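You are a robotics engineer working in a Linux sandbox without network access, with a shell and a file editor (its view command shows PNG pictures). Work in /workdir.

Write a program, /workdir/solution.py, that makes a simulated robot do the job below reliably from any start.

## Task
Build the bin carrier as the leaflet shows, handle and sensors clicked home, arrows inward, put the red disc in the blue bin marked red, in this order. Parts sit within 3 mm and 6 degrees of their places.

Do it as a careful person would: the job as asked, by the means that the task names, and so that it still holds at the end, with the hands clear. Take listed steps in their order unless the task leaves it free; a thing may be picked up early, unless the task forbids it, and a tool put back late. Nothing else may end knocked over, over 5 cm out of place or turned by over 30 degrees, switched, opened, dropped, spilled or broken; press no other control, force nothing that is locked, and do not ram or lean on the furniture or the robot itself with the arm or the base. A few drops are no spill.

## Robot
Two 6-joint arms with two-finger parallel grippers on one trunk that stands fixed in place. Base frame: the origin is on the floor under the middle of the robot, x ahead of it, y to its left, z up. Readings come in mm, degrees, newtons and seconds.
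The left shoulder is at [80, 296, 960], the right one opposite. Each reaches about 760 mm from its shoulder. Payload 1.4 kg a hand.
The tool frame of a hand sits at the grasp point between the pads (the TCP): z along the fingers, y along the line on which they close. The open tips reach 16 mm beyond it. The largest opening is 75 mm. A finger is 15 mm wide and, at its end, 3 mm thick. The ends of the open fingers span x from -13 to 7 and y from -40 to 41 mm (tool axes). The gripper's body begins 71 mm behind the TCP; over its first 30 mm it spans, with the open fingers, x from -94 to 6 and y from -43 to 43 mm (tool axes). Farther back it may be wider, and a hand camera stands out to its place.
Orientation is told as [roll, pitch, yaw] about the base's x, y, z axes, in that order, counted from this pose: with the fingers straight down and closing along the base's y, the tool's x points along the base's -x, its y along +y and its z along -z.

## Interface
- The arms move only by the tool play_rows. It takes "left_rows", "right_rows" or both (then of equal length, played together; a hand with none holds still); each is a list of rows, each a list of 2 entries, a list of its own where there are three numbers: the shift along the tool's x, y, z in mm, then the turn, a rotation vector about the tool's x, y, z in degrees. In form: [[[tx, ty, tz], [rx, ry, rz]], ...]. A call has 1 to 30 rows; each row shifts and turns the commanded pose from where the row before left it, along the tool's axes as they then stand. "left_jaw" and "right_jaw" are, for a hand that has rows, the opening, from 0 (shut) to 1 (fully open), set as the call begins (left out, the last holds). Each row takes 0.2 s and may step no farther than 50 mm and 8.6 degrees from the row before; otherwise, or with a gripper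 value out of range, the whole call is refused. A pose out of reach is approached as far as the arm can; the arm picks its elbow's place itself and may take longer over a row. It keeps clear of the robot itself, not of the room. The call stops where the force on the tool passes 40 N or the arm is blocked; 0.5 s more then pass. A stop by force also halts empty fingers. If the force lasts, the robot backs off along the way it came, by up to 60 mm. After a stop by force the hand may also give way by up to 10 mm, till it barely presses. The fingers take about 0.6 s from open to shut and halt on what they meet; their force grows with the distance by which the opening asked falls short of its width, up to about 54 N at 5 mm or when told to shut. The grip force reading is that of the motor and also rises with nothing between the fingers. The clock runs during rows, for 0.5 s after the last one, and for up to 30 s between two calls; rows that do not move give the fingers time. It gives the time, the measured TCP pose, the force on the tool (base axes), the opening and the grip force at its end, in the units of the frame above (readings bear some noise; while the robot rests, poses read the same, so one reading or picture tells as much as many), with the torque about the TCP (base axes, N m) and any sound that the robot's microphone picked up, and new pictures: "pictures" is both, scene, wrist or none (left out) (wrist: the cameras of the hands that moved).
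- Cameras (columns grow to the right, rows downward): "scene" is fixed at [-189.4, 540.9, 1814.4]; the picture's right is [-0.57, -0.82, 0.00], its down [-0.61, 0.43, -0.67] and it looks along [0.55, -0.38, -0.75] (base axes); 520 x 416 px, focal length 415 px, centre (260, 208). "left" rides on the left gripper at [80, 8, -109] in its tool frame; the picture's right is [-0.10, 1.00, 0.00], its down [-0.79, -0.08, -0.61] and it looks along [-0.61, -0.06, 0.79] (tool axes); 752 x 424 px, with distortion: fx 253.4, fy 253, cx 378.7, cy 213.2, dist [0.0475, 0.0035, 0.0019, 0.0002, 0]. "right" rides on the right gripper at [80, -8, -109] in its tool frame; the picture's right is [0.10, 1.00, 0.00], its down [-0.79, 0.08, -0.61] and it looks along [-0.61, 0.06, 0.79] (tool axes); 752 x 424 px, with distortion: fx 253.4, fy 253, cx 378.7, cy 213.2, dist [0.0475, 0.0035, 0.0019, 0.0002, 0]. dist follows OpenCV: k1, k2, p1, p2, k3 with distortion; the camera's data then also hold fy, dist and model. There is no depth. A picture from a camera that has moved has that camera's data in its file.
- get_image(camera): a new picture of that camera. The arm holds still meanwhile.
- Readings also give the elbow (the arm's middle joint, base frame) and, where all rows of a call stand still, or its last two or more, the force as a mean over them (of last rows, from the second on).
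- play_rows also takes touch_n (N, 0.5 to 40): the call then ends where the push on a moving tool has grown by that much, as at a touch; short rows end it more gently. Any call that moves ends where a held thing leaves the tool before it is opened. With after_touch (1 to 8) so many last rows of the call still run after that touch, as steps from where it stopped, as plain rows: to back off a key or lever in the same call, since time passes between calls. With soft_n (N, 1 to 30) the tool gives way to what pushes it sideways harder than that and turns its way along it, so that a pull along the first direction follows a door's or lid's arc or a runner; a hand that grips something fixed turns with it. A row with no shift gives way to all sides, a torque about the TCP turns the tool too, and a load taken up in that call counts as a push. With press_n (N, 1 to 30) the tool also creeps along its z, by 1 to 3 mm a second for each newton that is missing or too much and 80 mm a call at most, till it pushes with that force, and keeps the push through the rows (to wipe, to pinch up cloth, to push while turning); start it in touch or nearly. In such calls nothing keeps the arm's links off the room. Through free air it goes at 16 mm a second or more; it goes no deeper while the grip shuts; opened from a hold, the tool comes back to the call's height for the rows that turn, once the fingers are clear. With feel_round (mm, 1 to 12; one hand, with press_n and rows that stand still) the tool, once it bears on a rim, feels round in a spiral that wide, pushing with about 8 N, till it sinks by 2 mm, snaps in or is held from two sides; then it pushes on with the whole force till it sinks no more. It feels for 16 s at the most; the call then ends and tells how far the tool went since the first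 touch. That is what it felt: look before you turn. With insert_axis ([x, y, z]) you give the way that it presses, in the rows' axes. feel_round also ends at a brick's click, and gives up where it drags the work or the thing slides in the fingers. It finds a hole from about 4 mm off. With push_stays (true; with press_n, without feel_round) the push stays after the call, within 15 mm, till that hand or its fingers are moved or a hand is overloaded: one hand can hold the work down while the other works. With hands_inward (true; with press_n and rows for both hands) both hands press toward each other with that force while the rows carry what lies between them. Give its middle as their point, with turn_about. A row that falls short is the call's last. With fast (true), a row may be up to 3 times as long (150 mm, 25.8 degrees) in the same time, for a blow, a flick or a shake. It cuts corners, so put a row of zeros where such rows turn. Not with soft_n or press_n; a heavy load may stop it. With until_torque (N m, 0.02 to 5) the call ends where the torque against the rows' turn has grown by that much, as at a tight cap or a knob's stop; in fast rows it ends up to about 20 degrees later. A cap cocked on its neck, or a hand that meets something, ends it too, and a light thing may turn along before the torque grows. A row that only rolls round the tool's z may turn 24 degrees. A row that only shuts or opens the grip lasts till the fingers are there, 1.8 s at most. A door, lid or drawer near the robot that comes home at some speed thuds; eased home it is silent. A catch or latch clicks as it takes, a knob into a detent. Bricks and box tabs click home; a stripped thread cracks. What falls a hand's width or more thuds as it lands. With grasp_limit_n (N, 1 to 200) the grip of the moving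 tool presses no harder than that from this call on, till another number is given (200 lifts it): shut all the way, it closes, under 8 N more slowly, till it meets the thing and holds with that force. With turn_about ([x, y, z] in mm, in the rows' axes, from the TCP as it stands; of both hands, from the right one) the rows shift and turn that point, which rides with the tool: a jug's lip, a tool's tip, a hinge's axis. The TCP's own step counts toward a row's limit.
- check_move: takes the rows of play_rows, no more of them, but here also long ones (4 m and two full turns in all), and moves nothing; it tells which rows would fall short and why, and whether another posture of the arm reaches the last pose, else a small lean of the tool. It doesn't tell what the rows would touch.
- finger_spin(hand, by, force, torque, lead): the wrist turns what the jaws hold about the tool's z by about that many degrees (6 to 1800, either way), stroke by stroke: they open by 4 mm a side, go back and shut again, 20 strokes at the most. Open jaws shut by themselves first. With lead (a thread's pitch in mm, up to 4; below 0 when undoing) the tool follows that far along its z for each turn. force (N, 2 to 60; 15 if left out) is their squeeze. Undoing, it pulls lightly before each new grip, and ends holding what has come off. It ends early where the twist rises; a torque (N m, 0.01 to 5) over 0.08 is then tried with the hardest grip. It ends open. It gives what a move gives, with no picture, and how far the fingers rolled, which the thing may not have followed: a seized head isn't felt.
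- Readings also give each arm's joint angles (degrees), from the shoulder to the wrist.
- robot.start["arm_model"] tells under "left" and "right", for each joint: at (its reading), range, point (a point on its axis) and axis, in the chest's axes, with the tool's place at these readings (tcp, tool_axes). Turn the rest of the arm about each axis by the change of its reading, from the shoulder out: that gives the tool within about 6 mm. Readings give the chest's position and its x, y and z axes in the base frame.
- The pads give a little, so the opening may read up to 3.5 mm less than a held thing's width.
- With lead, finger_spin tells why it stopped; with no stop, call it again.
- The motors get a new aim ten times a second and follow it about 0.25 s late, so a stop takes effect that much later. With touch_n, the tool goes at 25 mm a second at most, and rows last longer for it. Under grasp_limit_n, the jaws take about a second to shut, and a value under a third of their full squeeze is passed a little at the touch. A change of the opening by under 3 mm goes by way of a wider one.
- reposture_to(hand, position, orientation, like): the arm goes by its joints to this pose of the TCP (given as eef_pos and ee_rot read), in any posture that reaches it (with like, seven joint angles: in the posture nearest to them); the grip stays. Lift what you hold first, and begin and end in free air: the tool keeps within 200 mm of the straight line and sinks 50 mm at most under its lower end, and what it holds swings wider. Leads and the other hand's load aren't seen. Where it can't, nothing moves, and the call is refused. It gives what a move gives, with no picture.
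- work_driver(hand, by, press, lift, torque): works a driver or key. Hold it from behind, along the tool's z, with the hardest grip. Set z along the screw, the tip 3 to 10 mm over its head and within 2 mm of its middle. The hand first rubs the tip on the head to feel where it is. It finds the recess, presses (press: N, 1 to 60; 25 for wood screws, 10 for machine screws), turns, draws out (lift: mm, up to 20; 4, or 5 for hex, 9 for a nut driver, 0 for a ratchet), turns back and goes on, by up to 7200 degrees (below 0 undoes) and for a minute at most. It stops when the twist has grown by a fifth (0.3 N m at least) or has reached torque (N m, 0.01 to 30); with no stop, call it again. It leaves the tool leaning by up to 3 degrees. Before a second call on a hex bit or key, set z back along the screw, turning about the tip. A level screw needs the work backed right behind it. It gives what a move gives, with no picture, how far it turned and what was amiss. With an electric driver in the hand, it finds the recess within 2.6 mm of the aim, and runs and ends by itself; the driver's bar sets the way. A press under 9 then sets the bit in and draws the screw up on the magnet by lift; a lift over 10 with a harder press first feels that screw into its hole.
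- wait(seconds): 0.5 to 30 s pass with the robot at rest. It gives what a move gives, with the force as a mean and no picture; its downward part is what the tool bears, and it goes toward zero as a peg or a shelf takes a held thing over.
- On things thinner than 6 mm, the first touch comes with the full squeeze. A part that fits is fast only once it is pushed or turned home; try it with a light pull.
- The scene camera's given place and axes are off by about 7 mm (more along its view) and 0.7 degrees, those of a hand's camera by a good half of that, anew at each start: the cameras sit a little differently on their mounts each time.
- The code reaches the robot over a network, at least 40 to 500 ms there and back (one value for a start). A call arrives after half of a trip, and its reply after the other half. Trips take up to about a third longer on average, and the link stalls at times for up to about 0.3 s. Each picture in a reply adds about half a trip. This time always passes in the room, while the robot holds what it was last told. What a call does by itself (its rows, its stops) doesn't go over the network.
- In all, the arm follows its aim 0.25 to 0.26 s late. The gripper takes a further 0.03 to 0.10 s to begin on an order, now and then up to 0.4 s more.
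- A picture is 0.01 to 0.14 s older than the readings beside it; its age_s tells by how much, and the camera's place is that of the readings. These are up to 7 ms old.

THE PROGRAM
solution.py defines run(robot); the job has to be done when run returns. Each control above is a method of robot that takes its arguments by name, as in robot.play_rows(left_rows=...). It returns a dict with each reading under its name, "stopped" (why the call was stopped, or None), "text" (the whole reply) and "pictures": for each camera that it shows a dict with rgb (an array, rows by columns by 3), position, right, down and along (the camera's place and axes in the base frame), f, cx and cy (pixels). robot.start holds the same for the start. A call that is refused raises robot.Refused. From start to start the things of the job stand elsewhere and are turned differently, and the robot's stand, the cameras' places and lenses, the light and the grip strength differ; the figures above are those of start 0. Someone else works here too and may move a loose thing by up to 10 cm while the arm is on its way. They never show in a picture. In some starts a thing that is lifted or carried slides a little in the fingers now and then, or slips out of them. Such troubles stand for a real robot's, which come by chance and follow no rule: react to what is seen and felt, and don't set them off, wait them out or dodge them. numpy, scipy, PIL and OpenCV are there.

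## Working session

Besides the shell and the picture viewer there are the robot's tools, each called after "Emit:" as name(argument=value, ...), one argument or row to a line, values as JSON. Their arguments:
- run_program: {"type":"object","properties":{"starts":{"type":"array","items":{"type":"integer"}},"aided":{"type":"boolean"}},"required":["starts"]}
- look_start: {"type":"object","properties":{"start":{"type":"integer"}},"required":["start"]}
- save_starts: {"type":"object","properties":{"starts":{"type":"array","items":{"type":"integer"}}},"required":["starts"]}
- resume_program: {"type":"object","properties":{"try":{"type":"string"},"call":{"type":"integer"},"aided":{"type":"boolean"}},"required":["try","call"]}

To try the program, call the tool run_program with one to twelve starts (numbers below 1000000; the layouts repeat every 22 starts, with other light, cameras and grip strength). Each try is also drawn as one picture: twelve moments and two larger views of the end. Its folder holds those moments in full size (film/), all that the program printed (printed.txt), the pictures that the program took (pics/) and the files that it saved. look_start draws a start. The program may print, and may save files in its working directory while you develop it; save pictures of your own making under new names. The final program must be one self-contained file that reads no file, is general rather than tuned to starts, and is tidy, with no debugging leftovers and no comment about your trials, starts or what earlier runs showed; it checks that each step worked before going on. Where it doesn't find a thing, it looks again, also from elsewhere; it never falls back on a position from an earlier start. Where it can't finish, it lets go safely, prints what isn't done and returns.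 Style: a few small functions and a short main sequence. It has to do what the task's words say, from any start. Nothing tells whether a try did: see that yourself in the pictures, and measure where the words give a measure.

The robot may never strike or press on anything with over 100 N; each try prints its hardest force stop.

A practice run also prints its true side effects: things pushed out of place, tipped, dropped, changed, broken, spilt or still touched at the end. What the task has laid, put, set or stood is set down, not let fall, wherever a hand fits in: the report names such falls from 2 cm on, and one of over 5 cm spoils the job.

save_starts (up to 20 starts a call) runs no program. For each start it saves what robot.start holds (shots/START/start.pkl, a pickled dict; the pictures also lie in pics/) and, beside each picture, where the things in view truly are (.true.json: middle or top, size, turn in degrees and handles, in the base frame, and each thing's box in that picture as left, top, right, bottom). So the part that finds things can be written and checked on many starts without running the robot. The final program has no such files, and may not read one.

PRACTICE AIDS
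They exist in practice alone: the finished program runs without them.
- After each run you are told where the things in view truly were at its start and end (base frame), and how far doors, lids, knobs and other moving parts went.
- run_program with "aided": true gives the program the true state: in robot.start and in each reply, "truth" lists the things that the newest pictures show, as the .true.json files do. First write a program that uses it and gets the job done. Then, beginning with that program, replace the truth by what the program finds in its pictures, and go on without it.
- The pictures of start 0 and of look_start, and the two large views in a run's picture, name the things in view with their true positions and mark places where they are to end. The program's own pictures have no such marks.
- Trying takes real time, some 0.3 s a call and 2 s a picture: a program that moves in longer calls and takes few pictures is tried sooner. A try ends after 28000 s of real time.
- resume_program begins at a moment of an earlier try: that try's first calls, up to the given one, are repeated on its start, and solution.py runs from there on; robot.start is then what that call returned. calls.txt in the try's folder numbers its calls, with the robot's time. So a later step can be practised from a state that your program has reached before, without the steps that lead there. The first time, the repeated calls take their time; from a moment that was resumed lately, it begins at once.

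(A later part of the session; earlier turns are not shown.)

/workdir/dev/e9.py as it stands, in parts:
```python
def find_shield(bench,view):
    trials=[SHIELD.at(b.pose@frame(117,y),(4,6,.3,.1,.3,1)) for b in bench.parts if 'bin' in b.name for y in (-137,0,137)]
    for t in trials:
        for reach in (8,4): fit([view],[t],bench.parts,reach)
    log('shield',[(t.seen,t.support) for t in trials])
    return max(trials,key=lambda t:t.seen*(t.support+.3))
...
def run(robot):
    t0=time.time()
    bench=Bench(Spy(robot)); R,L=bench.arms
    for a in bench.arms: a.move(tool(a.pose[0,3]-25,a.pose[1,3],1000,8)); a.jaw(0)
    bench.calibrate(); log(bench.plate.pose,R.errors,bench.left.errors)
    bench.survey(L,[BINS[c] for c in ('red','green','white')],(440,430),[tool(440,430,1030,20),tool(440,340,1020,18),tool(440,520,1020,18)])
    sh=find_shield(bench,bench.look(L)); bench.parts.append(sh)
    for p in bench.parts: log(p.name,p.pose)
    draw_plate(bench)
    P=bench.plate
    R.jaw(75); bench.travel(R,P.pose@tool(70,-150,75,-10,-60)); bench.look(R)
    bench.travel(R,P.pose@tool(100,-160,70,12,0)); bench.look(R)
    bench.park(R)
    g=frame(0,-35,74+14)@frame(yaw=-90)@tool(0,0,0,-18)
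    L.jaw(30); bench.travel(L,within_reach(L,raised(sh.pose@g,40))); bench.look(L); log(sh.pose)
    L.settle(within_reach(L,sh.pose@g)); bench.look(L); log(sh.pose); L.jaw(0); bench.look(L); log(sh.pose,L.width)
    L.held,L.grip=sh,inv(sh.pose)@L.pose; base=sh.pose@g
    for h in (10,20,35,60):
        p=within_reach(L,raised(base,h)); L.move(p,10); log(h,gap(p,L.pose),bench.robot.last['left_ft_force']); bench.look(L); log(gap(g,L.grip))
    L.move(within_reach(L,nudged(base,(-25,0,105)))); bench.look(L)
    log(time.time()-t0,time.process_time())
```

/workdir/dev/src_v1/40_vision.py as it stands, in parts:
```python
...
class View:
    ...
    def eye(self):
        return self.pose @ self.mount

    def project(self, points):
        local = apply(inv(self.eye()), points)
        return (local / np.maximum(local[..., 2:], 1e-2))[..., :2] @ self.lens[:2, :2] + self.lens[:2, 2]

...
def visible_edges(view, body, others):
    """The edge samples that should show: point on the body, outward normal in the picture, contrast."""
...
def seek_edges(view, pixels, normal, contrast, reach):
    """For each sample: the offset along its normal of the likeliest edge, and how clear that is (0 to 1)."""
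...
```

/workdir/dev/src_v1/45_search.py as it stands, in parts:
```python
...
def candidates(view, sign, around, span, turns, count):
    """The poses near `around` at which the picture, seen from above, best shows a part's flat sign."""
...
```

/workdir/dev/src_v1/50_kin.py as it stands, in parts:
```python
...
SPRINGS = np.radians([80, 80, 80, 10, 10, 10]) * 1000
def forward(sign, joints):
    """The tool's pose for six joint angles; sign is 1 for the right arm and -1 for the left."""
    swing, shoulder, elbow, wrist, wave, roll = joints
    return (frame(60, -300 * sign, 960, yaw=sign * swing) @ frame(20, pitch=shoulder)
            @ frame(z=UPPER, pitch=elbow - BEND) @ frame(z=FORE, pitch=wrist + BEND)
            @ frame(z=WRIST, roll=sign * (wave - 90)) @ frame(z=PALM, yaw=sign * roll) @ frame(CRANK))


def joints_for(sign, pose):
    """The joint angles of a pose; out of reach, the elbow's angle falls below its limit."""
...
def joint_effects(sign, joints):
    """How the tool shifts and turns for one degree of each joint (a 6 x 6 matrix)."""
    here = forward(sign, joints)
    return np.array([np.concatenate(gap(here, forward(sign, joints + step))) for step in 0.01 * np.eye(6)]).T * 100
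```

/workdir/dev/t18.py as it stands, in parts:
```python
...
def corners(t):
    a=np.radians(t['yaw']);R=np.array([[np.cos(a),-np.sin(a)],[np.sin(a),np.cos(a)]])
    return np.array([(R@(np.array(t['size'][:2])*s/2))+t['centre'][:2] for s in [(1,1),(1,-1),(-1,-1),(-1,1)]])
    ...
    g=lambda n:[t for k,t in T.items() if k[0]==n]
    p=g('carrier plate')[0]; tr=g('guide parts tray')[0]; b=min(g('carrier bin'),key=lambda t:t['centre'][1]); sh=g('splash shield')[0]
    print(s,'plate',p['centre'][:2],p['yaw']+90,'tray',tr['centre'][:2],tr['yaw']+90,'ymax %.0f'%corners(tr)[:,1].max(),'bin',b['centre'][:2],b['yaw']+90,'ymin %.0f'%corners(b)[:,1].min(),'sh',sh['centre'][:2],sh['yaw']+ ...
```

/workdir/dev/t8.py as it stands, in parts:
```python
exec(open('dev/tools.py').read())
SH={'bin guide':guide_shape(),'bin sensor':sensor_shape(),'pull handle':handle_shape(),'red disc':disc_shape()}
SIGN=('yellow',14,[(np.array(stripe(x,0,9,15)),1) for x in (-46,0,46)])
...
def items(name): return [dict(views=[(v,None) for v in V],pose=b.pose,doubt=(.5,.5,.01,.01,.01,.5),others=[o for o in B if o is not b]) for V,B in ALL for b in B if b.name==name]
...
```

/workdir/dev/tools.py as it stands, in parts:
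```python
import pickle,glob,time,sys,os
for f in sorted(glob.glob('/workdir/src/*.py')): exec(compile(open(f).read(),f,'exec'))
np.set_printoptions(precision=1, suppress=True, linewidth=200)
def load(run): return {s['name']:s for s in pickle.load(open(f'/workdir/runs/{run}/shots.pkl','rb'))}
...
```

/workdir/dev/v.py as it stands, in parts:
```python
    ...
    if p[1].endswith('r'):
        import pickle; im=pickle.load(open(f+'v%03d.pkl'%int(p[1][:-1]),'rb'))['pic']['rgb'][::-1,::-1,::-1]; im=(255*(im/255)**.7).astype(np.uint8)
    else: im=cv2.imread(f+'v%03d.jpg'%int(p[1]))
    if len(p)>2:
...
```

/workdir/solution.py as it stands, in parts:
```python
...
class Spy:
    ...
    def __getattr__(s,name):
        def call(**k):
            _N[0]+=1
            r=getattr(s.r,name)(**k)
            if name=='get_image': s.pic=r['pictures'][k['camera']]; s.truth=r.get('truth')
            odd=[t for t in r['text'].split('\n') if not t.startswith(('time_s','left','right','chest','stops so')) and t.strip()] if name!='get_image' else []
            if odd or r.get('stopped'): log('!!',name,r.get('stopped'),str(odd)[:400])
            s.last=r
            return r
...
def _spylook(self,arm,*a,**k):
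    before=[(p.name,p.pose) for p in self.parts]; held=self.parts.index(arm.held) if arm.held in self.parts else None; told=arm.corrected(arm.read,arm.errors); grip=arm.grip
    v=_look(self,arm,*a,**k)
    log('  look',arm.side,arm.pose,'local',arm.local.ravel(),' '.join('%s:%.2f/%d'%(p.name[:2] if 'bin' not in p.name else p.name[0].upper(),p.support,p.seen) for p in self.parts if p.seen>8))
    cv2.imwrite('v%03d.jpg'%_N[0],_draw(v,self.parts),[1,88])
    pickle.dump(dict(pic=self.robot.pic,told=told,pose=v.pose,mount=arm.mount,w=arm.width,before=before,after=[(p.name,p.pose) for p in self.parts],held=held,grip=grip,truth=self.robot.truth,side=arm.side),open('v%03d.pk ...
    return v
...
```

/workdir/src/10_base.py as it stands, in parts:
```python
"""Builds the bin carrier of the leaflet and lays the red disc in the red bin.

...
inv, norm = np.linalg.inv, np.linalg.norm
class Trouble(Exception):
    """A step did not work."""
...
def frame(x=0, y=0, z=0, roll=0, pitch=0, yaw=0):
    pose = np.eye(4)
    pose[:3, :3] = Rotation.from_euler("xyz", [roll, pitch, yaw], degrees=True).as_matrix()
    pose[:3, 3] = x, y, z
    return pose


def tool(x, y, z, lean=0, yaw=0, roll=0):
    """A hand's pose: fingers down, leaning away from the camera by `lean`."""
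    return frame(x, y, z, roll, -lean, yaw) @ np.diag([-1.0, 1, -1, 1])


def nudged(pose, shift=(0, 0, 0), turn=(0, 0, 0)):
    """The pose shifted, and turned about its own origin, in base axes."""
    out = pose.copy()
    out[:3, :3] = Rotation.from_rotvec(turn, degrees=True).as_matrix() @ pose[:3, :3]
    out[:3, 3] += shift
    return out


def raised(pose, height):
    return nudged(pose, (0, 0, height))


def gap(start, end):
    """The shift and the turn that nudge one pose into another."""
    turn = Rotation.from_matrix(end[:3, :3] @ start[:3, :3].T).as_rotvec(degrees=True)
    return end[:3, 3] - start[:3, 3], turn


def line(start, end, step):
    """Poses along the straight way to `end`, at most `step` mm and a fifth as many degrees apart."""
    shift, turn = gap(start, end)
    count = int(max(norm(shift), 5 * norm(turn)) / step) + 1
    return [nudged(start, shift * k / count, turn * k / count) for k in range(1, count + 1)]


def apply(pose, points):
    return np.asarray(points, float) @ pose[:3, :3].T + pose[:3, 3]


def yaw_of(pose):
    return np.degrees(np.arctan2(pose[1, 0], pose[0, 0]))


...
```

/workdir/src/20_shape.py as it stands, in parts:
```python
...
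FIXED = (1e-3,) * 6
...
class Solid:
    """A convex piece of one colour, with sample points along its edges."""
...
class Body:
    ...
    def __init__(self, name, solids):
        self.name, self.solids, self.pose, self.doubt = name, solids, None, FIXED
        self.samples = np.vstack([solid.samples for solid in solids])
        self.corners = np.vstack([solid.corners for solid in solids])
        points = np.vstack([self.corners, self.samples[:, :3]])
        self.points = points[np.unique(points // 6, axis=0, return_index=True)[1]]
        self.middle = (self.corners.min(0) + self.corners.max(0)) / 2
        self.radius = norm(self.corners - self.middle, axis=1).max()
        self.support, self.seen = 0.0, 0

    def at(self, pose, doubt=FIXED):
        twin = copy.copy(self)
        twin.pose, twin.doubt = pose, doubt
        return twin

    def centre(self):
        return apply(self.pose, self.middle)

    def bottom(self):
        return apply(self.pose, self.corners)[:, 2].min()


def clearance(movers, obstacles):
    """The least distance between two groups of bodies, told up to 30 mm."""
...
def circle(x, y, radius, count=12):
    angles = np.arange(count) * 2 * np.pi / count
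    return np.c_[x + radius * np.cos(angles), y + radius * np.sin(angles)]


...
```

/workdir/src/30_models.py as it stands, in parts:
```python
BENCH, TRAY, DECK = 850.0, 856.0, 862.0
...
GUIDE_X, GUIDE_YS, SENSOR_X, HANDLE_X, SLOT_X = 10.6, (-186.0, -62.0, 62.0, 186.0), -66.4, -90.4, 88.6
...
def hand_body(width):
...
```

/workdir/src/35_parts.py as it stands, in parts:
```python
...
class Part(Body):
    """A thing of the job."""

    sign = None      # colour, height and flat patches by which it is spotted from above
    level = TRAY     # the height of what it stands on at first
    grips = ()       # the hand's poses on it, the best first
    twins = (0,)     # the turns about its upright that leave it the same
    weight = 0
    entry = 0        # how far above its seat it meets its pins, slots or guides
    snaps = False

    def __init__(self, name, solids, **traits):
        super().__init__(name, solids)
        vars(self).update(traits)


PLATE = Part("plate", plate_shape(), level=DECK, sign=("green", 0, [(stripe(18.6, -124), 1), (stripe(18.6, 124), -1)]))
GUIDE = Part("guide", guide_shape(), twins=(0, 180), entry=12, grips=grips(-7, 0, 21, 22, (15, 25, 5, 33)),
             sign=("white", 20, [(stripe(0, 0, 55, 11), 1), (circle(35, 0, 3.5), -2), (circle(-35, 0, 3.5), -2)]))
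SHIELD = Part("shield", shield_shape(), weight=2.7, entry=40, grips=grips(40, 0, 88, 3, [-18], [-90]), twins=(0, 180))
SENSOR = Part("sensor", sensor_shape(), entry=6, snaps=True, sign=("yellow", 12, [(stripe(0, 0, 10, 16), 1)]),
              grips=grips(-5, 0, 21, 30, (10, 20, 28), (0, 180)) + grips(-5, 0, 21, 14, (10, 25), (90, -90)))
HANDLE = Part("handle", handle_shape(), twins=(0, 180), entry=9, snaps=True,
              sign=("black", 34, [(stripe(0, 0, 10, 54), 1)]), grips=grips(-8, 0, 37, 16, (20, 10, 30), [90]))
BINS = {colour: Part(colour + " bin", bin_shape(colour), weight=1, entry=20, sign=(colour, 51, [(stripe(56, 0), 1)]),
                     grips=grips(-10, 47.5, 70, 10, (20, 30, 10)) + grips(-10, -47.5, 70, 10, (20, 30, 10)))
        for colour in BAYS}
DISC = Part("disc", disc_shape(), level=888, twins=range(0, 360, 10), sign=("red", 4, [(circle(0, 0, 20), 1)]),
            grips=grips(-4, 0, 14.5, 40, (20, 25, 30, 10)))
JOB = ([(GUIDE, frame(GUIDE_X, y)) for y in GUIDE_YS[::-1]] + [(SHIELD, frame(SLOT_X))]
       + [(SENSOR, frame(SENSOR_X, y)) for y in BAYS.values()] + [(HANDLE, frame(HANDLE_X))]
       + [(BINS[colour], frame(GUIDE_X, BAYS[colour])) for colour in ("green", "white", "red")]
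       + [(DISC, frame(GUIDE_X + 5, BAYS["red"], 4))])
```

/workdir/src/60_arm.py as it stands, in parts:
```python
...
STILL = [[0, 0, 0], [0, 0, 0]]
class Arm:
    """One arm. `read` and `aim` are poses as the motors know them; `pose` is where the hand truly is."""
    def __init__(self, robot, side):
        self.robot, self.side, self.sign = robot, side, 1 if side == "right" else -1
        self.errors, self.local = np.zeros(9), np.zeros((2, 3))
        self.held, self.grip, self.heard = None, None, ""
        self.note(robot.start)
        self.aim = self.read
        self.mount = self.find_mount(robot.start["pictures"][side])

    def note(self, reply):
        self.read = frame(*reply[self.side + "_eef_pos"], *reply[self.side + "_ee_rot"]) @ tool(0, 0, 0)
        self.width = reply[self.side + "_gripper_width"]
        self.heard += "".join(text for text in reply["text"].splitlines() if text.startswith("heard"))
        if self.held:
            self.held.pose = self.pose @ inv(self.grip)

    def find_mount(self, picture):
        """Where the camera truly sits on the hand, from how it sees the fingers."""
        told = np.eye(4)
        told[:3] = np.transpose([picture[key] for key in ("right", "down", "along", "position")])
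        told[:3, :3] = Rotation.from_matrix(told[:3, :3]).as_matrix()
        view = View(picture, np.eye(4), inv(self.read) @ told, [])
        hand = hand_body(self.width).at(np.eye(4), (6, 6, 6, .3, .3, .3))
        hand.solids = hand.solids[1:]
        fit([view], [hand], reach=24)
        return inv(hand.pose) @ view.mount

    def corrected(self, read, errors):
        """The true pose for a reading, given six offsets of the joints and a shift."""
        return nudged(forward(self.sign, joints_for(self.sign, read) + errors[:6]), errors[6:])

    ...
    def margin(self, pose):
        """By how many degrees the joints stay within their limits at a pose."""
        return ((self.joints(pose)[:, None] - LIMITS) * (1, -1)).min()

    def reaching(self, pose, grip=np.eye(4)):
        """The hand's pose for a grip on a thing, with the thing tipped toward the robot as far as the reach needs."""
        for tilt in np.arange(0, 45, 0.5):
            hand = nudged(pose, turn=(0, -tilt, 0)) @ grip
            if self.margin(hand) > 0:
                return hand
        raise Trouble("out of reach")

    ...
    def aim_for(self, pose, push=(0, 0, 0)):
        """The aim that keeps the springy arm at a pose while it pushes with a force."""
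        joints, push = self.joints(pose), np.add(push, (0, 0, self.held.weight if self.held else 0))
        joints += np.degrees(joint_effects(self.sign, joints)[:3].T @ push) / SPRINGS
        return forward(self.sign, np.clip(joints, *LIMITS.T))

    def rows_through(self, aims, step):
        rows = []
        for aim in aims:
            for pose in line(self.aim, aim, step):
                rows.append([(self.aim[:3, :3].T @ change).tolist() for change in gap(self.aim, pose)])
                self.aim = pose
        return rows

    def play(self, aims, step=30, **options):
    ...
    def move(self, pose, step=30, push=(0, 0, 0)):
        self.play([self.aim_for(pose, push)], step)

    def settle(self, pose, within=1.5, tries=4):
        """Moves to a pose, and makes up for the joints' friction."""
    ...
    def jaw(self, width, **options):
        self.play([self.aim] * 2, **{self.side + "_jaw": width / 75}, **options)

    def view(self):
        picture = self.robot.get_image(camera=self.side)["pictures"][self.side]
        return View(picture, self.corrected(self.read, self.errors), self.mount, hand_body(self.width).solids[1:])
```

```bash
cd /workdir && cat > src/70_bench.py <<'E'


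# ---------------------------------------------------------------- the bench

RESTING, LOOSE, HELD = (2, 2, .3, .05, .05, 1.5), (8, 8, 2, .5, .5, 6), (1.5, 1.5, 1.5, 3, 3, 3)


def is_sure(body):
    return body.support > 0.55 and body.seen > 25


class Bench:
    """The two arms, and all things found so far."""

    def __init__(self, robot):
        self.robot, self.parts, self.plate = robot, [], None
        self.arms = self.right, self.left = Arm(robot, "right"), Arm(robot, "left")

    def other(self, arm):
        return self.left if arm is self.right else self.right

    def all(self, kind):
        return [part for part in self.parts if part.name == kind.name]

    def resting(self, but=None):
        return [part for part in self.parts if part not in (but, self.right.held, self.left.held)]

    def obstacles(self, arm):
        return self.resting() + self.other(arm).bodies(self.other(arm).pose)

    def look(self, arm):
        """Takes a picture, and brings the hand's pose, the things in view and the grip up to date."""
        view, parts = arm.view(), self.resting()
        told, view.doubt = view.pose, (3, 3, 3, 1, 1, 1)
        held = [arm.held] if arm.held else []
        for reach in (18, 6):
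            trials = [part.at(part.pose, RESTING) for part in parts]
            fit([view], trials, [body for body in self.obstacles(arm) + held if body not in parts], reach)
            for part, trial in zip(parts, trials):
                part.seen, part.support = trial.seen, trial.support
                if is_sure(part) and reach == 6:
                    part.pose = trial.pose
            parts = list(filter(is_sure, parts))
        if parts:
            arm.local = np.array(gap(told, view.pose))
        view.pose, view.doubt = arm.pose, FIXED
        for part in held:
            part.pose, part.doubt = view.pose @ inv(arm.grip), HELD
            fit([view], [part], self.obstacles(arm))
            arm.hold(part, inv(part.pose) @ view.pose if is_sure(part) else arm.grip)
        return view

    def spot(self, view, kind, around, span):
        """The things of a kind that a picture shows near a pose and that aren't known yet, the clearest first."""
        found, known = [], list(self.parts)
        turns = range(-90, 90, 6) if kind.radius < 70 else range(-30, 31, 3)
        for pose in candidates(view, kind.sign, around, span, turns, 8):
            for turn in [0] if 180 in kind.twins else [0, 180]:
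                trial = kind.at(pose @ frame(yaw=turn), LOOSE)
                for reach in (18, 8):
                    fit([view], [trial], self.parts, reach)
                found.append(trial)
        for part in sorted(filter(is_sure, found), key=lambda part: -part.seen * part.support):
            if clearance([part], known) > -3 and all(norm(part.centre() - other.centre()) > 10 for other in known):
                known.append(part)
        return known[len(self.parts):]

    def survey(self, kinds, x, y):
        """Finds a thing for each of the listed kinds, looking at a place from several sides if need be."""
        arm, missing = self.right if y < 0 else self.left, list(kinds)
        self.park(self.other(arm))
        height = 980 + 1.2 * kinds[0].middle[2]
        for dx, dy, yaw in [(0, 0, 0), (10, -80, 0), (10, 80, 0), (-50, 0, 0), (-20, -130, 25), (-20, 130, -25),
                            (60, 0, 0), (-100, 0, 0)]:
            self.travel(arm, arm.reaching(tool(x + dx, y + dy, height, 12, yaw)))
            view = self.look(arm)
            for kind in dict.fromkeys(missing):
                for part in self.spot(view, kind, frame(x, y, kind.level), 240)[:missing.count(kind)]:
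                    part.pose = frame(*part.pose[:2, 3], kind.level, yaw=yaw_of(part.pose))
                    self.parts.append(part)
                    missing.remove(kind)
            if not missing:
                return
        raise Trouble("not found: " + ", ".join(kind.name for kind in missing))

    def route(self, arm, goal, height):
        """Joint angles up to a height, across, and down to a pose, and the least clearance on the way across."""
        ends = []
        for pose in (arm.pose, goal):
            way = [pose] + line(pose, raised(pose, max(height - pose[2, 3], 0)), 25)
            ends.append([joints_for(arm.sign, arm.aim_for(pose)) for pose in way])
        up, down = ends
        across = np.linspace(up[-1], down[-1], int(np.abs(up[-1] - down[-1]).max() / 3) + 2)
        obstacles, room = self.obstacles(arm), np.inf
        for joints in across:
            bodies = arm.bodies(arm.sagged(joints))
            room = min(room, clearance(bodies, obstacles), *(body.bottom() - DECK for body in bodies))
        return up[1:-1] + list(across) + down[-2::-1], room

    def travel(self, arm, goal):
        """Takes the hand to a pose by the lowest way that is clear."""
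        best = None, -np.inf
        for height in np.arange(min(arm.pose[2, 3], goal[2, 3]), 1150, 12):
            best = max(best, self.route(arm, goal, height), key=lambda route: route[1])
            if best[1] > 14:
                break
        arm.play([forward(arm.sign, joints) for joints in best[0]], 40)

    def park(self, arm):
        goal = tool(270, -330 * arm.sign, 1000, 10)
        if norm(gap(arm.pose, goal)[0]) > 30:
            self.travel(arm, goal)

    def calibrate(self):
        """Finds the plate, and from it how far each arm truly is from its readings."""
        sights = []
        for arm in self.arms:
            for x, y, z, lean, yaw in [(420, 150, 975, 10, 0), (400, 40, 960, 12, 0), (400, 110, 950, 8, -35)]:
                arm.move(tool(x, -arm.sign * y, z, lean, -arm.sign * yaw))
                view = arm.view()
                trials = [PLATE.at(pose, (10, 10, 10, 4, 4, 4))
                          for pose in candidates(view, PLATE.sign, frame(495, -10, DECK), 100, range(-16, 17, 2), 3)]
                for trial, reach in itertools.product(trials, (24, 12)):
                    fit([view], [trial], reach=reach)
                plate = max(filter(is_sure, trials), key=lambda trial: trial.seen, default=None)
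                if plate:
                    sights.append((arm, arm.read, inv(plate.pose) @ view.pose))
            arm.move(tool(270, -200 * arm.sign, 1000, 10))
            self.park(arm)

        def misfit(values):
            plate, errors = frame(*values[:2], DECK, yaw=values[2]), dict(zip(self.arms, values[3:].reshape(2, 9)))
            gaps = [np.concatenate(gap(arm.corrected(read, errors[arm]), plate @ hand)) / (1, 1, 1, .2, .2, .2)
                    for arm, read, hand in sights]
            return np.concatenate(gaps + [error / (.5, .5, .5, 3, 3, 3, 8, 8, 8) for error in errors.values()])

        values = least_squares(misfit, np.r_[500, np.zeros(20)]).x
        self.right.errors, self.left.errors = values[3:].reshape(2, 9)
        self.plate = PLATE.at(frame(*values[:2], DECK, yaw=values[2]))
        self.parts.append(self.plate)
E
cat > src/80_work.py <<'E'


# ---------------------------------------------------------------- moving the plate

def slide_plate(bench, grips, goal):
    """Slides the plate to a pose with the two hands that bear on it at `grips`."""
    plate, force = bench.plate, 6.0
    for _ in range(40):
        spots = np.array([[grips[arm][:2, 3], arm.pose[:2, 3]] for arm in grips])
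        (a, b), middle = spots[1] - spots[0], spots.mean(0)
        yaw = np.degrees(np.arctan2(b[1], b[0]) - np.arctan2(a[1], a[0]))
        before, plate.pose = plate.pose, frame(*middle[1], DECK, yaw=yaw) @ frame(*-middle[0])
        ways = {arm: gap(plate.pose @ grip, goal @ grip)[0] for arm, grip in grips.items()}
        longest = max(map(norm, ways.values()))
        if longest < 6:
            break
        force = np.clip(force + 0.12 * (10 - norm(gap(before, plate.pose)[0])), 3, 18)
        ahead = line(plate.pose, goal, 20)[0]
        rows = {arm.side + "_rows": arm.rows_through([arm.aim_for(ahead @ grip, force * ways[arm] / longest)], 12)
                for arm, grip in grips.items()}
        count = max(map(len, rows.values()))
        reply = bench.robot.play_rows(**{key: some + [STILL] * (count - len(some)) for key, some in rows.items()})
        for arm in grips:
            arm.note(reply)
    for arm in grips:
        arm.move(arm.pose)


def draw_plate(bench):
    """Draws the plate near by two of its pins, so that both arms reach all over it."""
    plate = bench.plate
    grips = {arm: tool(GUIDE_X - 39, -186 * arm.sign, 20, 18) for arm in bench.arms}
    for arm, grip in grips.items():
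        arm.jaw(24)
        bench.travel(arm, raised(plate.pose @ grip, 25))
        bench.look(arm)
        arm.settle(plate.pose @ grip)
        arm.jaw(0)
    slide_plate(bench, grips, frame(388, plate.pose[1, 3], DECK))
    for arm in grips:
        arm.jaw(24)
        arm.move(raised(arm.pose, 50))
        bench.look(arm)


def return_plate(bench, home):
    plate = bench.plate
    grips = {arm: tool(-112, -186 * arm.sign, 9, 25) for arm in bench.arms}
    for arm, grip in grips.items():
        arm.jaw(0)
        bench.travel(arm, nudged(plate.pose @ grip, (-8, 0, 40)))
        bench.look(arm)
        arm.settle(nudged(plate.pose @ grip, (-6, 0, 0)))
    slide_plate(bench, grips, frame(home[0, 3], plate.pose[1, 3], DECK))
    for arm in grips:
        arm.move(nudged(arm.pose, (-30, 0, 20)))
    for arm in grips:
        arm.move(nudged(arm.pose, (-10, 0, 50)))
        bench.look(arm)


# ---------------------------------------------------------------- handling parts

OPENING = 16
Move = collections.namedtuple("Move", "ease arm part grip source place")


def ease(bench, arm, part, grip, pose):
    """How well a hand gets at a part at a pose (below 0: not at all), and that pose turned to suit the hand."""
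    best = -np.inf, pose
    for twin in sorted((pose @ frame(yaw=turn) for turn in part.twins), key=lambda twin: -twin[0, 0]):
        hand = twin @ grip.pose
        score = min(arm.margin(hand), arm.margin(raised(hand, 30)), 12) / 4
        if score > best[0]:
            score = min(score, clearance([hand_body(grip.width + 8).at(hand)], bench.resting(but=part)))
            best = max(best, (score, twin), key=lambda option: option[0])
    return best


def best_move(bench, part, source, place):
    """The easiest way to take a part from one pose to another in one grip."""
    moves = []
    for arm, grip in itertools.product(bench.arms, part.grips):
        (there, start), (here, end) = (ease(bench, arm, part, grip, pose) for pose in (source, bench.plate.pose @ place))
        moves.append(Move(min(there, here), arm, part, grip, start, inv(bench.plate.pose) @ end))
    return max(moves, key=lambda move: move.ease)


def plan(bench, kind, seat):
    """The next move toward a seat: straight there, or else to a free spot of the plate for a new grip."""
    parts = sorted(bench.all(kind), key=lambda part: norm(part.centre() - bench.plate.centre()))
    best = max((best_move(bench, part, part.pose, seat) for part in parts), key=lambda move: move.ease)
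    part = parts[0]
    for yaw, y in itertools.product((0, 45, -45, 90, -90), (0, -124, 124)):
        spot = frame(GUIDE_X, y, yaw=yaw)
        if best.ease < 1 and clearance([part.at(bench.plate.pose @ spot)], bench.resting(but=part)) > 5:
            first = best_move(bench, part, part.pose, spot)
            second = best_move(bench, part, bench.plate.pose @ spot, seat)
            best = max(best, first._replace(ease=min(first.ease, second.ease) - 1), key=lambda move: move.ease)
    if best.ease < -3:
        raise Trouble("no way to get at the " + kind.name)
    return best


def pinch(bench, arm, part, grip):
    """Closes the fingers on a part."""
    arm.jaw(grip.width + OPENING)
    bench.travel(arm, arm.reaching(raised(part.pose @ grip.pose, 36)))
    bench.look(arm)
    if part.sign and not is_sure(part):
        raise Trouble(f"the {part.name} is not where it was")
    arm.settle(arm.reaching(part.pose @ grip.pose))
    arm.jaw(0)
    if abs(arm.width - grip.width) > 3 or arm.width < 1.5:
        raise Trouble(f"the fingers missed the {part.name}")
    bench.look(arm)
    arm.hold(part, inv(part.pose) @ arm.pose)


def offsets(part, pose):
    """How far the corners of a part's underside are from where they would be at a pose."""
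    base = part.corners[part.corners[:, 2] < 3]
    return apply(part.pose, base) - apply(pose, base)


def lower(bench, arm, place, entry):
    """Lowers the held part from just over its pins or guides, feeling round for them if it doesn't sink."""
    part = arm.held
    arm.move(raised(bench.plate.pose @ place, entry + 7) @ arm.grip, 15)
    bench.look(arm)
    goal = bench.plate.pose @ place
    aim = raised(arm.settle(raised(goal, entry + 3) @ arm.grip, 0.8, 8), -8)
    arm.move(aim, 4, (0, 0, -1))
    for radius in (0, 4):
        turns = np.linspace(0.2, 1, 6 * radius)
        arm.play([arm.aim_for(nudged(aim, radius * t * np.array([np.cos(24 * t), np.sin(24 * t), 0]) * part.feel),
                              (0, 0, -2)) for t in turns])
        if part.snaps and entry:
            for force in (15, 25):
                arm.move(goal @ arm.grip, 10, (0, 0, -force))
                if arm.heard:
                    return True
        elif offsets(part, goal)[:, 2].max() < entry - 3 or not entry:
            if entry > 15:
                arm.settle(raised(goal, entry - 12) @ arm.grip)
                bench.look(arm)
                arm.settle(raised(bench.plate.pose @ place, 3) @ arm.grip, 0.8, 6)
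            arm.move(bench.plate.pose @ place @ arm.grip, 5, (0, 0, -3))
            if offsets(part, goal)[:, 2].max() < 3:
                return True
    return False


def put(bench, arm, place, entry):
    """Brings the held part home at a place of the plate, and lets go."""
    arm.heard = ""
    if not any(lower(bench, arm, place, entry) for _ in range(5)):
        raise Trouble(f"the {arm.held.name} does not go in")
    release(arm)


def release(arm):
    arm.move(arm.pose)
    arm.held = None
    arm.aim = arm.aim
    arm.jaw(min(arm.width + 10, 75))
    arm.move(arm.reaching(raised(arm.pose, 36)), 15)


def mount(bench, part):
    """From now on the part counts as a piece of the plate."""
    place = inv(bench.plate.pose) @ part.pose
    bench.plate.shape(bench.plate.solids + [Solid(apply(place, solid.corners), *solid.style) for solid in part.solids])
    bench.parts.remove(part)


def install(bench, kind, seat):
    for _ in range(8):
        _, arm, part, grip, part.pose, place = plan(bench, kind, seat)
        final = norm(place[:3, 3] - seat[:3, 3]) < 1
        try:
            bench.park(bench.other(arm))
            pinch(bench, arm, part, grip)
            arm.move(raised(arm.pose, 25), 15)
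            bench.travel(arm, raised(bench.plate.pose @ place, part.entry + 15) @ arm.grip)
            put(bench, arm, place, part.entry * final)
            part.pose = bench.plate.pose @ place
            bench.look(arm)
            if not is_sure(part):
                raise Trouble(f"the {part.name} is not where it was put")
            if final and norm(offsets(part, bench.plate.pose @ place).mean(0)) < part.slack:
                return mount(bench, part)
        except Trouble as trouble:
            print("Again, because", trouble)
            if arm.held and arm.width > 1.5:
                raise
            release(arm)
            bench.parts.remove(part)
            bench.survey([kind], *part.pose[:2, 3])
    raise Trouble(f"the {kind.name} could not be put in its place")


# ---------------------------------------------------------------- the shield

def find_shield(bench):
    """The shield stands in holders behind the bins."""
    bins = [part for part in bench.parts if "bin" in part.name]
    x, y, _ = np.median([part.centre() for part in bins], axis=0)
    for dx, dy in [(0, 0), (20, -60), (20, 60), (-40, 0)]:
        bench.travel(bench.left, tool(x + dx, y + dy, 1030, 20))
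        view = bench.look(bench.left)
        trials = [SHIELD.at(part.pose @ frame(117, aside), (4, 6, .3, .1, .1, 1))
                  for part in bins for aside in (-137, 0, 137)]
        for trial, reach in itertools.product(trials, (8, 4)):
            fit([view], [trial], bench.parts, reach)
        shield = max(trials, key=lambda trial: trial.seen * (trial.support + 0.3))
        if shield.support > 0.4:
            return bench.parts.append(shield)
    raise Trouble("not found: shield")


def squared(grip):
    """A grip on the shield as the pads force it: flat between them."""
    lean = np.degrees(np.arctan2(-grip[1, 2], -grip[2, 2]))
    return tool(0, grip[1, 3], grip[2, 3], lean, -90)


def install_shield(bench, kind, seat):
    arm, watcher = bench.left, bench.right
    shield, = bench.all(kind)
    bench.park(watcher)
    pinch(bench, arm, shield, shield.grips[0])
    stand = shield.pose
    arm.hold(shield, squared(arm.grip))
    drawn = 0
    while drawn < 35 and arm.margin(nudged(stand, (-drawn, 0, 14), (0, -1.5, 0)) @ arm.grip) < 0:
        drawn += 1
    for part in bench.parts:
        if "bin" in part.name:
            part.pose = nudged(part.pose, (-drawn, 0, 0))
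    stand = nudged(stand, (-drawn, 0, 0))
    arm.settle(arm.reaching(stand, arm.grip), 3, 6)
    bench.look(arm)
    for height in (0, 8, 16, 24, 32, 45, 100):
        arm.settle(arm.reaching(raised(stand, height), arm.grip), 3, 2)
        bench.look(arm)
    bench.travel(arm, arm.reaching(frame(430, 330, 965), arm.grip))
    bench.travel(arm, arm.reaching(raised(bench.plate.pose @ seat, kind.entry + 15), arm.grip))
    bench.travel(watcher, bench.plate.pose @ tool(-40, -150, 100, 28, 35))
    bench.look(arm)
    view = bench.look(watcher)
    trial = shield.at(shield.pose, (2, 8, 8, 4, .5, .3))
    fit([view], [trial], bench.resting() + arm.bodies(arm.pose)[:1], 18)
    log('watch', trial.seen, trial.support, gap(shield.pose, trial.pose))
    if trial.support > 0.4:
        arm.hold(shield, squared(inv(trial.pose) @ arm.pose))
    put(bench, arm, seat, kind.entry)
    shield.pose = bench.plate.pose @ seat
    bench.look(watcher)
    mount(bench, shield)


# ---------------------------------------------------------------- the job

def run(robot):
    bench = Bench(robot)
    for arm in bench.arms:
        arm.move(tool(arm.pose[0, 3] - 25, arm.pose[1, 3], 1000, 8))
        arm.jaw(0)
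    bench.calibrate()
    home = bench.plate.pose
    bench.survey([GUIDE] * 4 + [SENSOR] * 3 + [DISC, HANDLE], 410, -470)
    bench.survey([BINS[colour] for colour in ("red", "green", "white")], 420, 430)
    find_shield(bench)
    draw_plate(bench)
    for kind, seat in JOB:
        (install_shield if kind is SHIELD else install)(bench, kind, seat)
    for arm in bench.arms:
        bench.park(arm)
    return_plate(bench, home)
    for arm in bench.arms:
        bench.park(arm)
E
python3 - <<'E'
def sub(f,a,b):
    s=open(f).read(); assert s.count(a)==1,(f,a,s.count(a)); open(f,'w').write(s.replace(a,b))
sub('src/20_shape.py','''        self.name, self.solids, self.pose, self.doubt = name, solids, None, FIXED
''','''        self.name, self.pose, self.doubt, self.support, self.seen = name, None, FIXED, 0.0, 0
        self.shape(solids)

    def shape(self, solids):
        self.solids = solids
''')
sub('src/20_shape.py','''        self.support, self.seen = 0.0, 0
''','')
sub('src/35_parts.py','''    snaps = False
''','''    feel = (1, 1, 0)
    slack = 2.2
    snaps = False
''')
sub('src/35_parts.py','weight=2.7,','weight=2.7, feel=(.5, 2, 0),')
sub('src/35_parts.py','level=888,','level=888, slack=20,')
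sub('src/35_parts.py','BAYS["red"], 4)','BAYS["red"], 3)')
sub('src/60_arm.py','''    def find_mount(''','''    def hold(self, part, grip):
        self.held, self.grip, part.pose = part, grip, self.pose @ inv(grip)

    def find_mount(''')
sub('src/60_arm.py','''    def rows_through(''','''    def sagged(self, joints):
        """Where the hand comes to be, with its load, when the motors aim at joint angles."""
        if self.held:
            joints = joints - np.degrees(joint_effects(self.sign, joints)[2] * self.held.weight) / SPRINGS
        return self.corrected(forward(self.sign, joints), self.errors)

    def rows_through(''')
E
cat > dev/log.py <<'E'

import pickle, time, sys, traceback
np.set_printoptions(precision=1, suppress=True, linewidth=250)
_LOG=open('log.txt','w'); _N=[0]; _B=[None]; _GOAL=[None]
def _f(a):
    if isinstance(a,np.ndarray) and a.shape==(4,4):
        R=a[:3,:3] if a[2,2]>-.2 else a[:3,:3]@np.diag([-1,1,-1])
        return '<'+' '.join('%.1f'%v for v in np.r_[a[:3,3],Rotation.from_matrix(R).as_euler('xyz',degrees=True)])+'>'
    if isinstance(a,np.ndarray) and a.ndim==0: return _f(float(a))
    if isinstance(a,(list,tuple,np.ndarray)): return '['+' '.join(map(_f,a))+']'
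    if isinstance(a,(float,np.floating)): return '%.1f'%a
    if isinstance(a,Body): return a.name
    if isinstance(a,Arm): return a.side
    return str(a)
def log(*a): print(_N[0],*map(_f,a),file=_LOG,flush=True)
def _draw(view,bodies):
    im=(255*(np.clip(view.rgb,0,255)/255)**0.75).astype(np.uint8)
    for b in bodies:
        spot,n,c=visible_edges(view,b,list(bodies))
        if not len(spot): continue
        px=view.project(apply(b.pose,spot)); off,cl=seek_edges(view,px,n,c,2)
        for p,o,k in zip(px,off,cl):
            cv2.circle(im,tuple(np.round(p*16).astype(int)),4,(0,255,0) if abs(o)<1.2 and k>.25 else (255,0,255),-1,cv2.LINE_AA,4)
    return im[::-1,::-1,::-1]
def _stack():
    f=sys._getframe(2); n=[]
    while f and f.f_code.co_name!='run':
        if f.f_code.co_name[0] not in '_<' and f.f_code.co_name not in ('play',): n.append(f.f_code.co_name)
        f=f.f_back
    return '.'.join(n[2::-1])
def _off(arm):
    if arm.held and _GOAL[0] is not None: return ['off',np.concatenate(gap(_B[0].plate.pose@_GOAL[0],arm.held.pose))]
    return []
class Spy:
    def __init__(s,robot): s.r=robot; s.start=robot.start; s.Refused=robot.Refused; s.truth=None; s.last=robot.start
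    def __getattr__(s,name):
        def call(**k):
            _N[0]+=1
            r=getattr(s.r,name)(**k)
            if name=='get_image': s.pic=r['pictures'][k['camera']]; s.truth=r.get('truth')
            odd=[t for t in r['text'].split('\n') if not t.startswith(('time_s','left','right','chest','stops so')) and t.strip()] if name!='get_image' else []
            if odd or r.get('stopped'): log('!!',r.get('stopped'),str(odd)[:400])
            s.last=r
            return r
        return call
_note=Arm.note
def _spynote(self,reply):
    _note(self,reply)
    if _B[0]: log('   ',_stack(),self.side[0],self.pose,'w',self.width,'F',reply[self.side+'_ft_force'],*_off(self))
Arm.note=_spynote
_init=Bench.__init__
def _spyinit(self,robot): _init(self,Spy(robot)); _B[0]=self
Bench.__init__=_spyinit
def _pack(p): return dict(name=p.name,pose=p.pose,own={k:v for k,v in vars(p).items() if k in ('doubt','level','free','home')},extra=[(s.corners,s.style) for s in p.solids[len(PLATE.solids):]] if p.name=='plate' else [])
def _unpack(d):
    K={k.name:k for k in [PLATE,GUIDE,SENSOR,HANDLE,DISC,SHIELD,*BINS.values()]}
    p=K[d['name']].at(d['pose']); vars(p).update(d['own'])
    if d['extra']: p.shape(p.solids+[Solid(c,*s) for c,s in d['extra']])
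    return p
def state_of(b): return dict(arms=[{k:v for k,v in vars(a).items() if k!='robot'}|dict(held=b.parts.index(a.held) if a.held else None) for a in b.arms],parts=[_pack(p) for p in b.parts],n=_N[0],goal=_GOAL[0],own={k:v for k,v in vars(b).items() if k not in ('robot','parts','plate','arms','left','right')})
def bench_of(st,robot):
    b=Bench.__new__(Bench); b.robot=robot; b.parts=[_unpack(d) for d in st['parts']]; vars(b).update(st['own'])
    b.plate=next((p for p in b.parts if p.name=='plate'),None); arms=[]
    for d in st['arms']:
        a=Arm.__new__(Arm); a.__dict__.update(d); a.robot=robot
        a.held=None if d['held'] is None else b.parts[d['held']]; arms.append(a)
    b.arms=b.right,b.left=tuple(arms)
    return b
_look=Bench.look
def _spylook(self,arm,*a,**k):
    before=state_of(self)
    try: v=_look(self,arm,*a,**k)
    finally: pickle.dump(dict(pic=self.robot.pic,before=before,after=state_of(self),truth=self.robot.truth,side=arm.side),open('v%03d.pkl'%_N[0],'wb'))
    log('  look',arm.side[0],'local',arm.local.ravel(),' '.join('%s:%.2f/%d'%(p.name[:2] if 'bin' not in p.name else p.name[0].upper(),p.support,p.seen) for p in self.parts if p.seen>8),*_off(arm),*(['grip',arm.grip] if arm.held else []))
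    cv2.imwrite('v%03d.jpg'%_N[0],_draw(v,self.parts),[1,88])
    return v
Bench.look=_spylook
def _wrap(name,after):
    f=globals()[name]
    def _w(*a,**k):
        r=f(*a,**k); after(r,*a); return r
    globals()[name]=_w
def _planned(r,*a): _GOAL[0]=r.place; log('## PLAN t=%.0f cpu=%.0f'%(_B[0].robot.last.get('time_s',0),time.process_time()),*r)
_wrap('plan',_planned)
_wrap('mount',lambda r,b,p,*a:log('## MOUNT',p.name,inv(b.plate.pose)@p.pose,'plate',b.plate.pose))
_wrap('find_shield',lambda r,b,*a:[log('## FOUND',p.name,p.pose,'%.2f'%p.support) for p in b.parts])
_is=install_shield
def install_shield(b,k,s): _GOAL[0]=s; log('## SHIELD'); return _is(b,k,s)
_print=print
def print(*a,**k):
    _print(*a,**k)
    if 'file' not in k: log('## PRINT',*a)
def resumed(robot):
    import base64
    st=pickle.loads(base64.b64decode(STATE)); _N[0]=st['n']; _GOAL[0]=st['goal']; _B[0]=bench_of(st,Spy(robot)); return _B[0]
E
cat > dev/state.sh <<'E'
#!/bin/bash
# state.sh run call -> dev/state.py
python3 -c "
import pickle,base64
d=pickle.load(open('/workdir/runs/$1/v%03d.pkl'%$2,'rb'))
open('/workdir/dev/state.py','w').write('STATE=%r\n'%base64.b64encode(pickle.dumps(d['after'])).decode())"
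E
cat > dev/fake.py <<'E'
# offline dry run: ideal arms, perfect vision
import glob,os,sys,json
os.makedirs('/tmp/fake',exist_ok=True); os.chdir('/tmp/fake')
for f in sorted(glob.glob('/workdir/src/*.py')): exec(compile(open(f).read(),f,'exec'))
S=int(sys.argv[1]); T={}
for f in glob.glob(f'/workdir/shots/{S}/pics/*.true.json'):
    for t in json.load(open(f))['things']:
        if 'centre' in t: T[(t['name'],tuple(t['centre']))]=t
def tp(n,z,dy=90): return sorted([frame(*t['centre'][:2],z,yaw=t['yaw']+dy) for k,t in T.items() if k[0]==n],key=lambda p:p[1,3])
TRUE={'guide':tp('bin guide',856),'sensor':tp('bin sensor',856),'handle':tp('pull handle',856),'disc':tp('red disc',888),'shield':tp('splash shield',856)}
TRUE.update({c+' bin':[p] for c,p in zip(('green','white','red'),tp('carrier bin',856))})
class Robot:
    class Refused(Exception): pass
    def __init__(s):
        s.p={'left':tool(299,244,884),'right':tool(259,-592,884)}; s.w={'left':75,'right':75}; s.t=0; s.start=s.reply(); s.want=5.5; s.pic=None
    def reply(s,text=''):
        r=dict(stopped=None,text=text,pictures={'left':None,'right':None},time_s=s.t)
        for k,p in s.p.items():
            if _B[0]:
                a=getattr(_B[0],k)
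                if a.held:
                    q=joints_for(a.sign,p); p=forward(a.sign,q-np.degrees(joint_effects(a.sign,q)[2]*a.held.weight)/SPRINGS)
                    low=a.held.at(p@inv(a.grip)).bottom()
                    if low<845: p=a.read; r['text']='heard: snap'
            r[k+'_eef_pos']=p[:3,3]; r[k+'_ee_rot']=Rotation.from_matrix(p[:3,:3]@np.diag([-1,1,-1])).as_euler('xyz',degrees=True); r[k+'_gripper_width']=s.w[k]; r[k+'_ft_force']=[0,0,0]
        return r
    def play_rows(s,**k):
        for side in s.p:
            if side+'_jaw' in k: s.w[side]=k[side+'_jaw']*75 or s.want
            worst=30
            for t,r in k.get(side+'_rows',[]):
                assert norm(t)<=50 and norm(r)<=8.6
                s.p[side]=s.p[side]@nudged(np.eye(4),t,r); s.t+=.2
                b=_B[0]; a=getattr(b,side)
                if 'travel' in _stack():
                    q=joints_for(a.sign,s.p[side]); p=forward(a.sign,q-np.degrees(joint_effects(a.sign,q)[2]*(a.held.weight if a.held else 0))/SPRINGS)
                    worst=min(worst,clearance(a.bodies(p),b.obstacles(a)))
            if worst<6: log('## CLOSE',worst)
        s.t+=.6
        return s.reply()
    def get_image(s,camera): return s.reply()
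Arm.find_mount=lambda s,p:np.eye(4)
def _lk(s,arm,*a,**k):
    for p in s.parts: p.seen,p.support=99,1
Bench.look=_lk
def _cal(s): s.plate=PLATE.at(tp('carrier plate',DECK)[0]); s.parts.append(s.plate)
Bench.calibrate=_cal
Bench.spot=lambda s,v,kind,*a:[kind.at(p) for p in TRUE[kind.name]]
def fit(v,bs,*a,**k):
    for b in bs: b.seen,b.support=99,1
def find_shield(b): b.parts.append(SHIELD.at(TRUE['shield'][0]))
_sl=slide_plate
def slide_plate(b,g,goal):
    b.plate.pose=goal@frame(float(sys.argv[2]) if len(sys.argv)>2 else 10)
    for a in g: a.move(b.plate.pose@g[a])
exec(open('/workdir/dev/log.py').read())
Bench.look=_lk
_p=pinch
def pinch(b,a,p,g,*r): R.want=g.width; return _p(b,a,p,g,*r)
R=Robot(); run(R); _print('time',R.t,'calls',_N[0],'cpu',time.process_time())
E
python3 dev/fake.py 6; grep '##' /tmp/fake/log.txt | grep -v FOUND| cut -c1-220
```

```text
Traceback (most recent call last):
  File "/workdir/dev/fake.py", line 60, in <module>
    R=Robot(); run(R); _print('time',R.t,'calls',_N[0],'cpu',time.process_time())
               ~~~^^^
  File "/workdir/src/80_work.py", line 277, in run
    (install_shield if kind is SHIELD else install)(bench, kind, seat)
    ~~~~~~~~~~~~~~~~~~~~~~~~~~~~~~~~~~~~~~~~~~~~~~~^^^^^^^^^^^^^^^^^^^
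  File "/workdir/src/80_work.py", line 179, in install
    _, arm, part, grip, part.pose, place = plan(bench, kind, seat)
                                           ~~~~^^^^^^^^^^^^^^^^^^^
  File "<string>", line 81, in _w
  File "/workdir/src/80_work.py", line 101, in plan
    raise Trouble("no way to get at the " + kind.name)
Trouble: no way to get at the guide
```

```bash
cd /workdir && cat > dev/ed.py <<'E'
def sub(f,a,b,n=1):
    import glob
    f=glob.glob('/workdir/src/%s*'%f)[0] if '/' not in f else f
    s=open(f).read(); assert s.count(a)==n,(f,a,s.count(a)); open(f,'w').write(s.replace(a,b))
E
python3 - <<'E'
exec(open('dev/ed.py').read())
sub('20','''        points = np.vstack([self.corners, self.samples[:, :3]])
''','''        points = np.vstack([np.r_[solid.corners, solid.samples[:, :3]] for solid in solids
                            if np.ptp(solid.corners[:, 2]) > 0.1])
''')
E
python3 dev/fake.py 6; grep '##' /tmp/fake/log.txt | grep -v FOUND| tr -d '\n' | sed 's/\([0-9]* ##\)/\n\1/g' | cut -c1-220
```

```text
22 ## PLAN t=39 cpu=1 2.0 right guide [<-7.0 0.0 21.0 0.0 -15.0 0.0> 22] <392.0 -278.0 856.0 0.0 0.0 0.0> <10.6 0.0 0.0 0.0 0.0 0.0>
36 ## PLAN t=59 cpu=2 3.0 left guide [<-7.0 0.0 21.0 0.0 -15.0 0.0> 22] <408.6 -19.0 862.0 0.0 0.0 0.0> <10.6 186.0 0.0 0.0 0.0 0.0>
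50 ## MOUNT guide <10.6 186.0 0.0 0.0 0.0 0.0> plate <398.0 -19.0 862.0 0.0 0.0 0.0>
50 ## PLAN t=84 cpu=2 3.0 right guide [<-7.0 0.0 21.0 0.0 -15.0 0.0> 22] <391.0 -330.0 856.0 0.0 0.0 0.0> <10.6 62.0 0.0 0.0 0.0 0.0>
64 ## MOUNT guide <10.6 62.0 0.0 0.0 0.0 0.0> plate <398.0 -19.0 862.0 0.0 0.0 0.0>
64 ## PLAN t=106 cpu=3 3.0 right guide [<-7.0 0.0 21.0 0.0 -15.0 0.0> 22] <391.0 -382.0 856.0 0.0 0.0 0.0> <10.6 -62.0 0.0 0.0 0.0 0.0>
77 ## MOUNT guide <10.6 -62.0 0.0 0.0 0.0 0.0> plate <398.0 -19.0 862.0 0.0 0.0 0.0>
77 ## PLAN t=127 cpu=3 3.0 right guide [<-7.0 0.0 21.0 0.0 -15.0 0.0> 22] <391.0 -434.0 856.0 0.0 0.0 0.0> <10.6 -186.0 0.0 0.0 0.0 0.0>
90 ## MOUNT guide <10.6 -186.0 0.0 0.0 0.0 0.0> plate <398.0 -19.0 862.0 0.0 0.0 0.0>
90 ## SHIELD
94 ## CLOSE 4.6Traceback (most recent call last):
  File "/workdir/dev/fake.py", line 60, in <module>
    R=Robot(); run(R); _print('time',R.t,'calls',_N[0],'cpu',time.process_time())
               ~~~^^^
  File "/workdir/src/80_work.py", line 277, in run
    (install_shield if kind is SHIELD else install)(bench, kind, seat)
    ~~~~~~~~~~~~~~~~~~~~~~~~~~~~~~~~~~~~~~~~~~~~~~~^^^^^^^^^^^^^^^^^^^
  File "<string>", line 88, in install_shield
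  File "/workdir/src/80_work.py", line 248, in install_shield
    bench.travel(arm, arm.reaching(raised(bench.plate.pose @ seat, kind.entry + 15), arm.grip))
                      ~~~~~~~~~~~~^^^^^^^^^^^^^^^^^^^^^^^^^^^^^^^^^^^^^^^^^^^^^^^^^^^^^^^^^^^^
  File "/workdir/src/60_arm.py", line 60, in reaching
    raise Trouble("out of reach")
Trouble: out of reach
```

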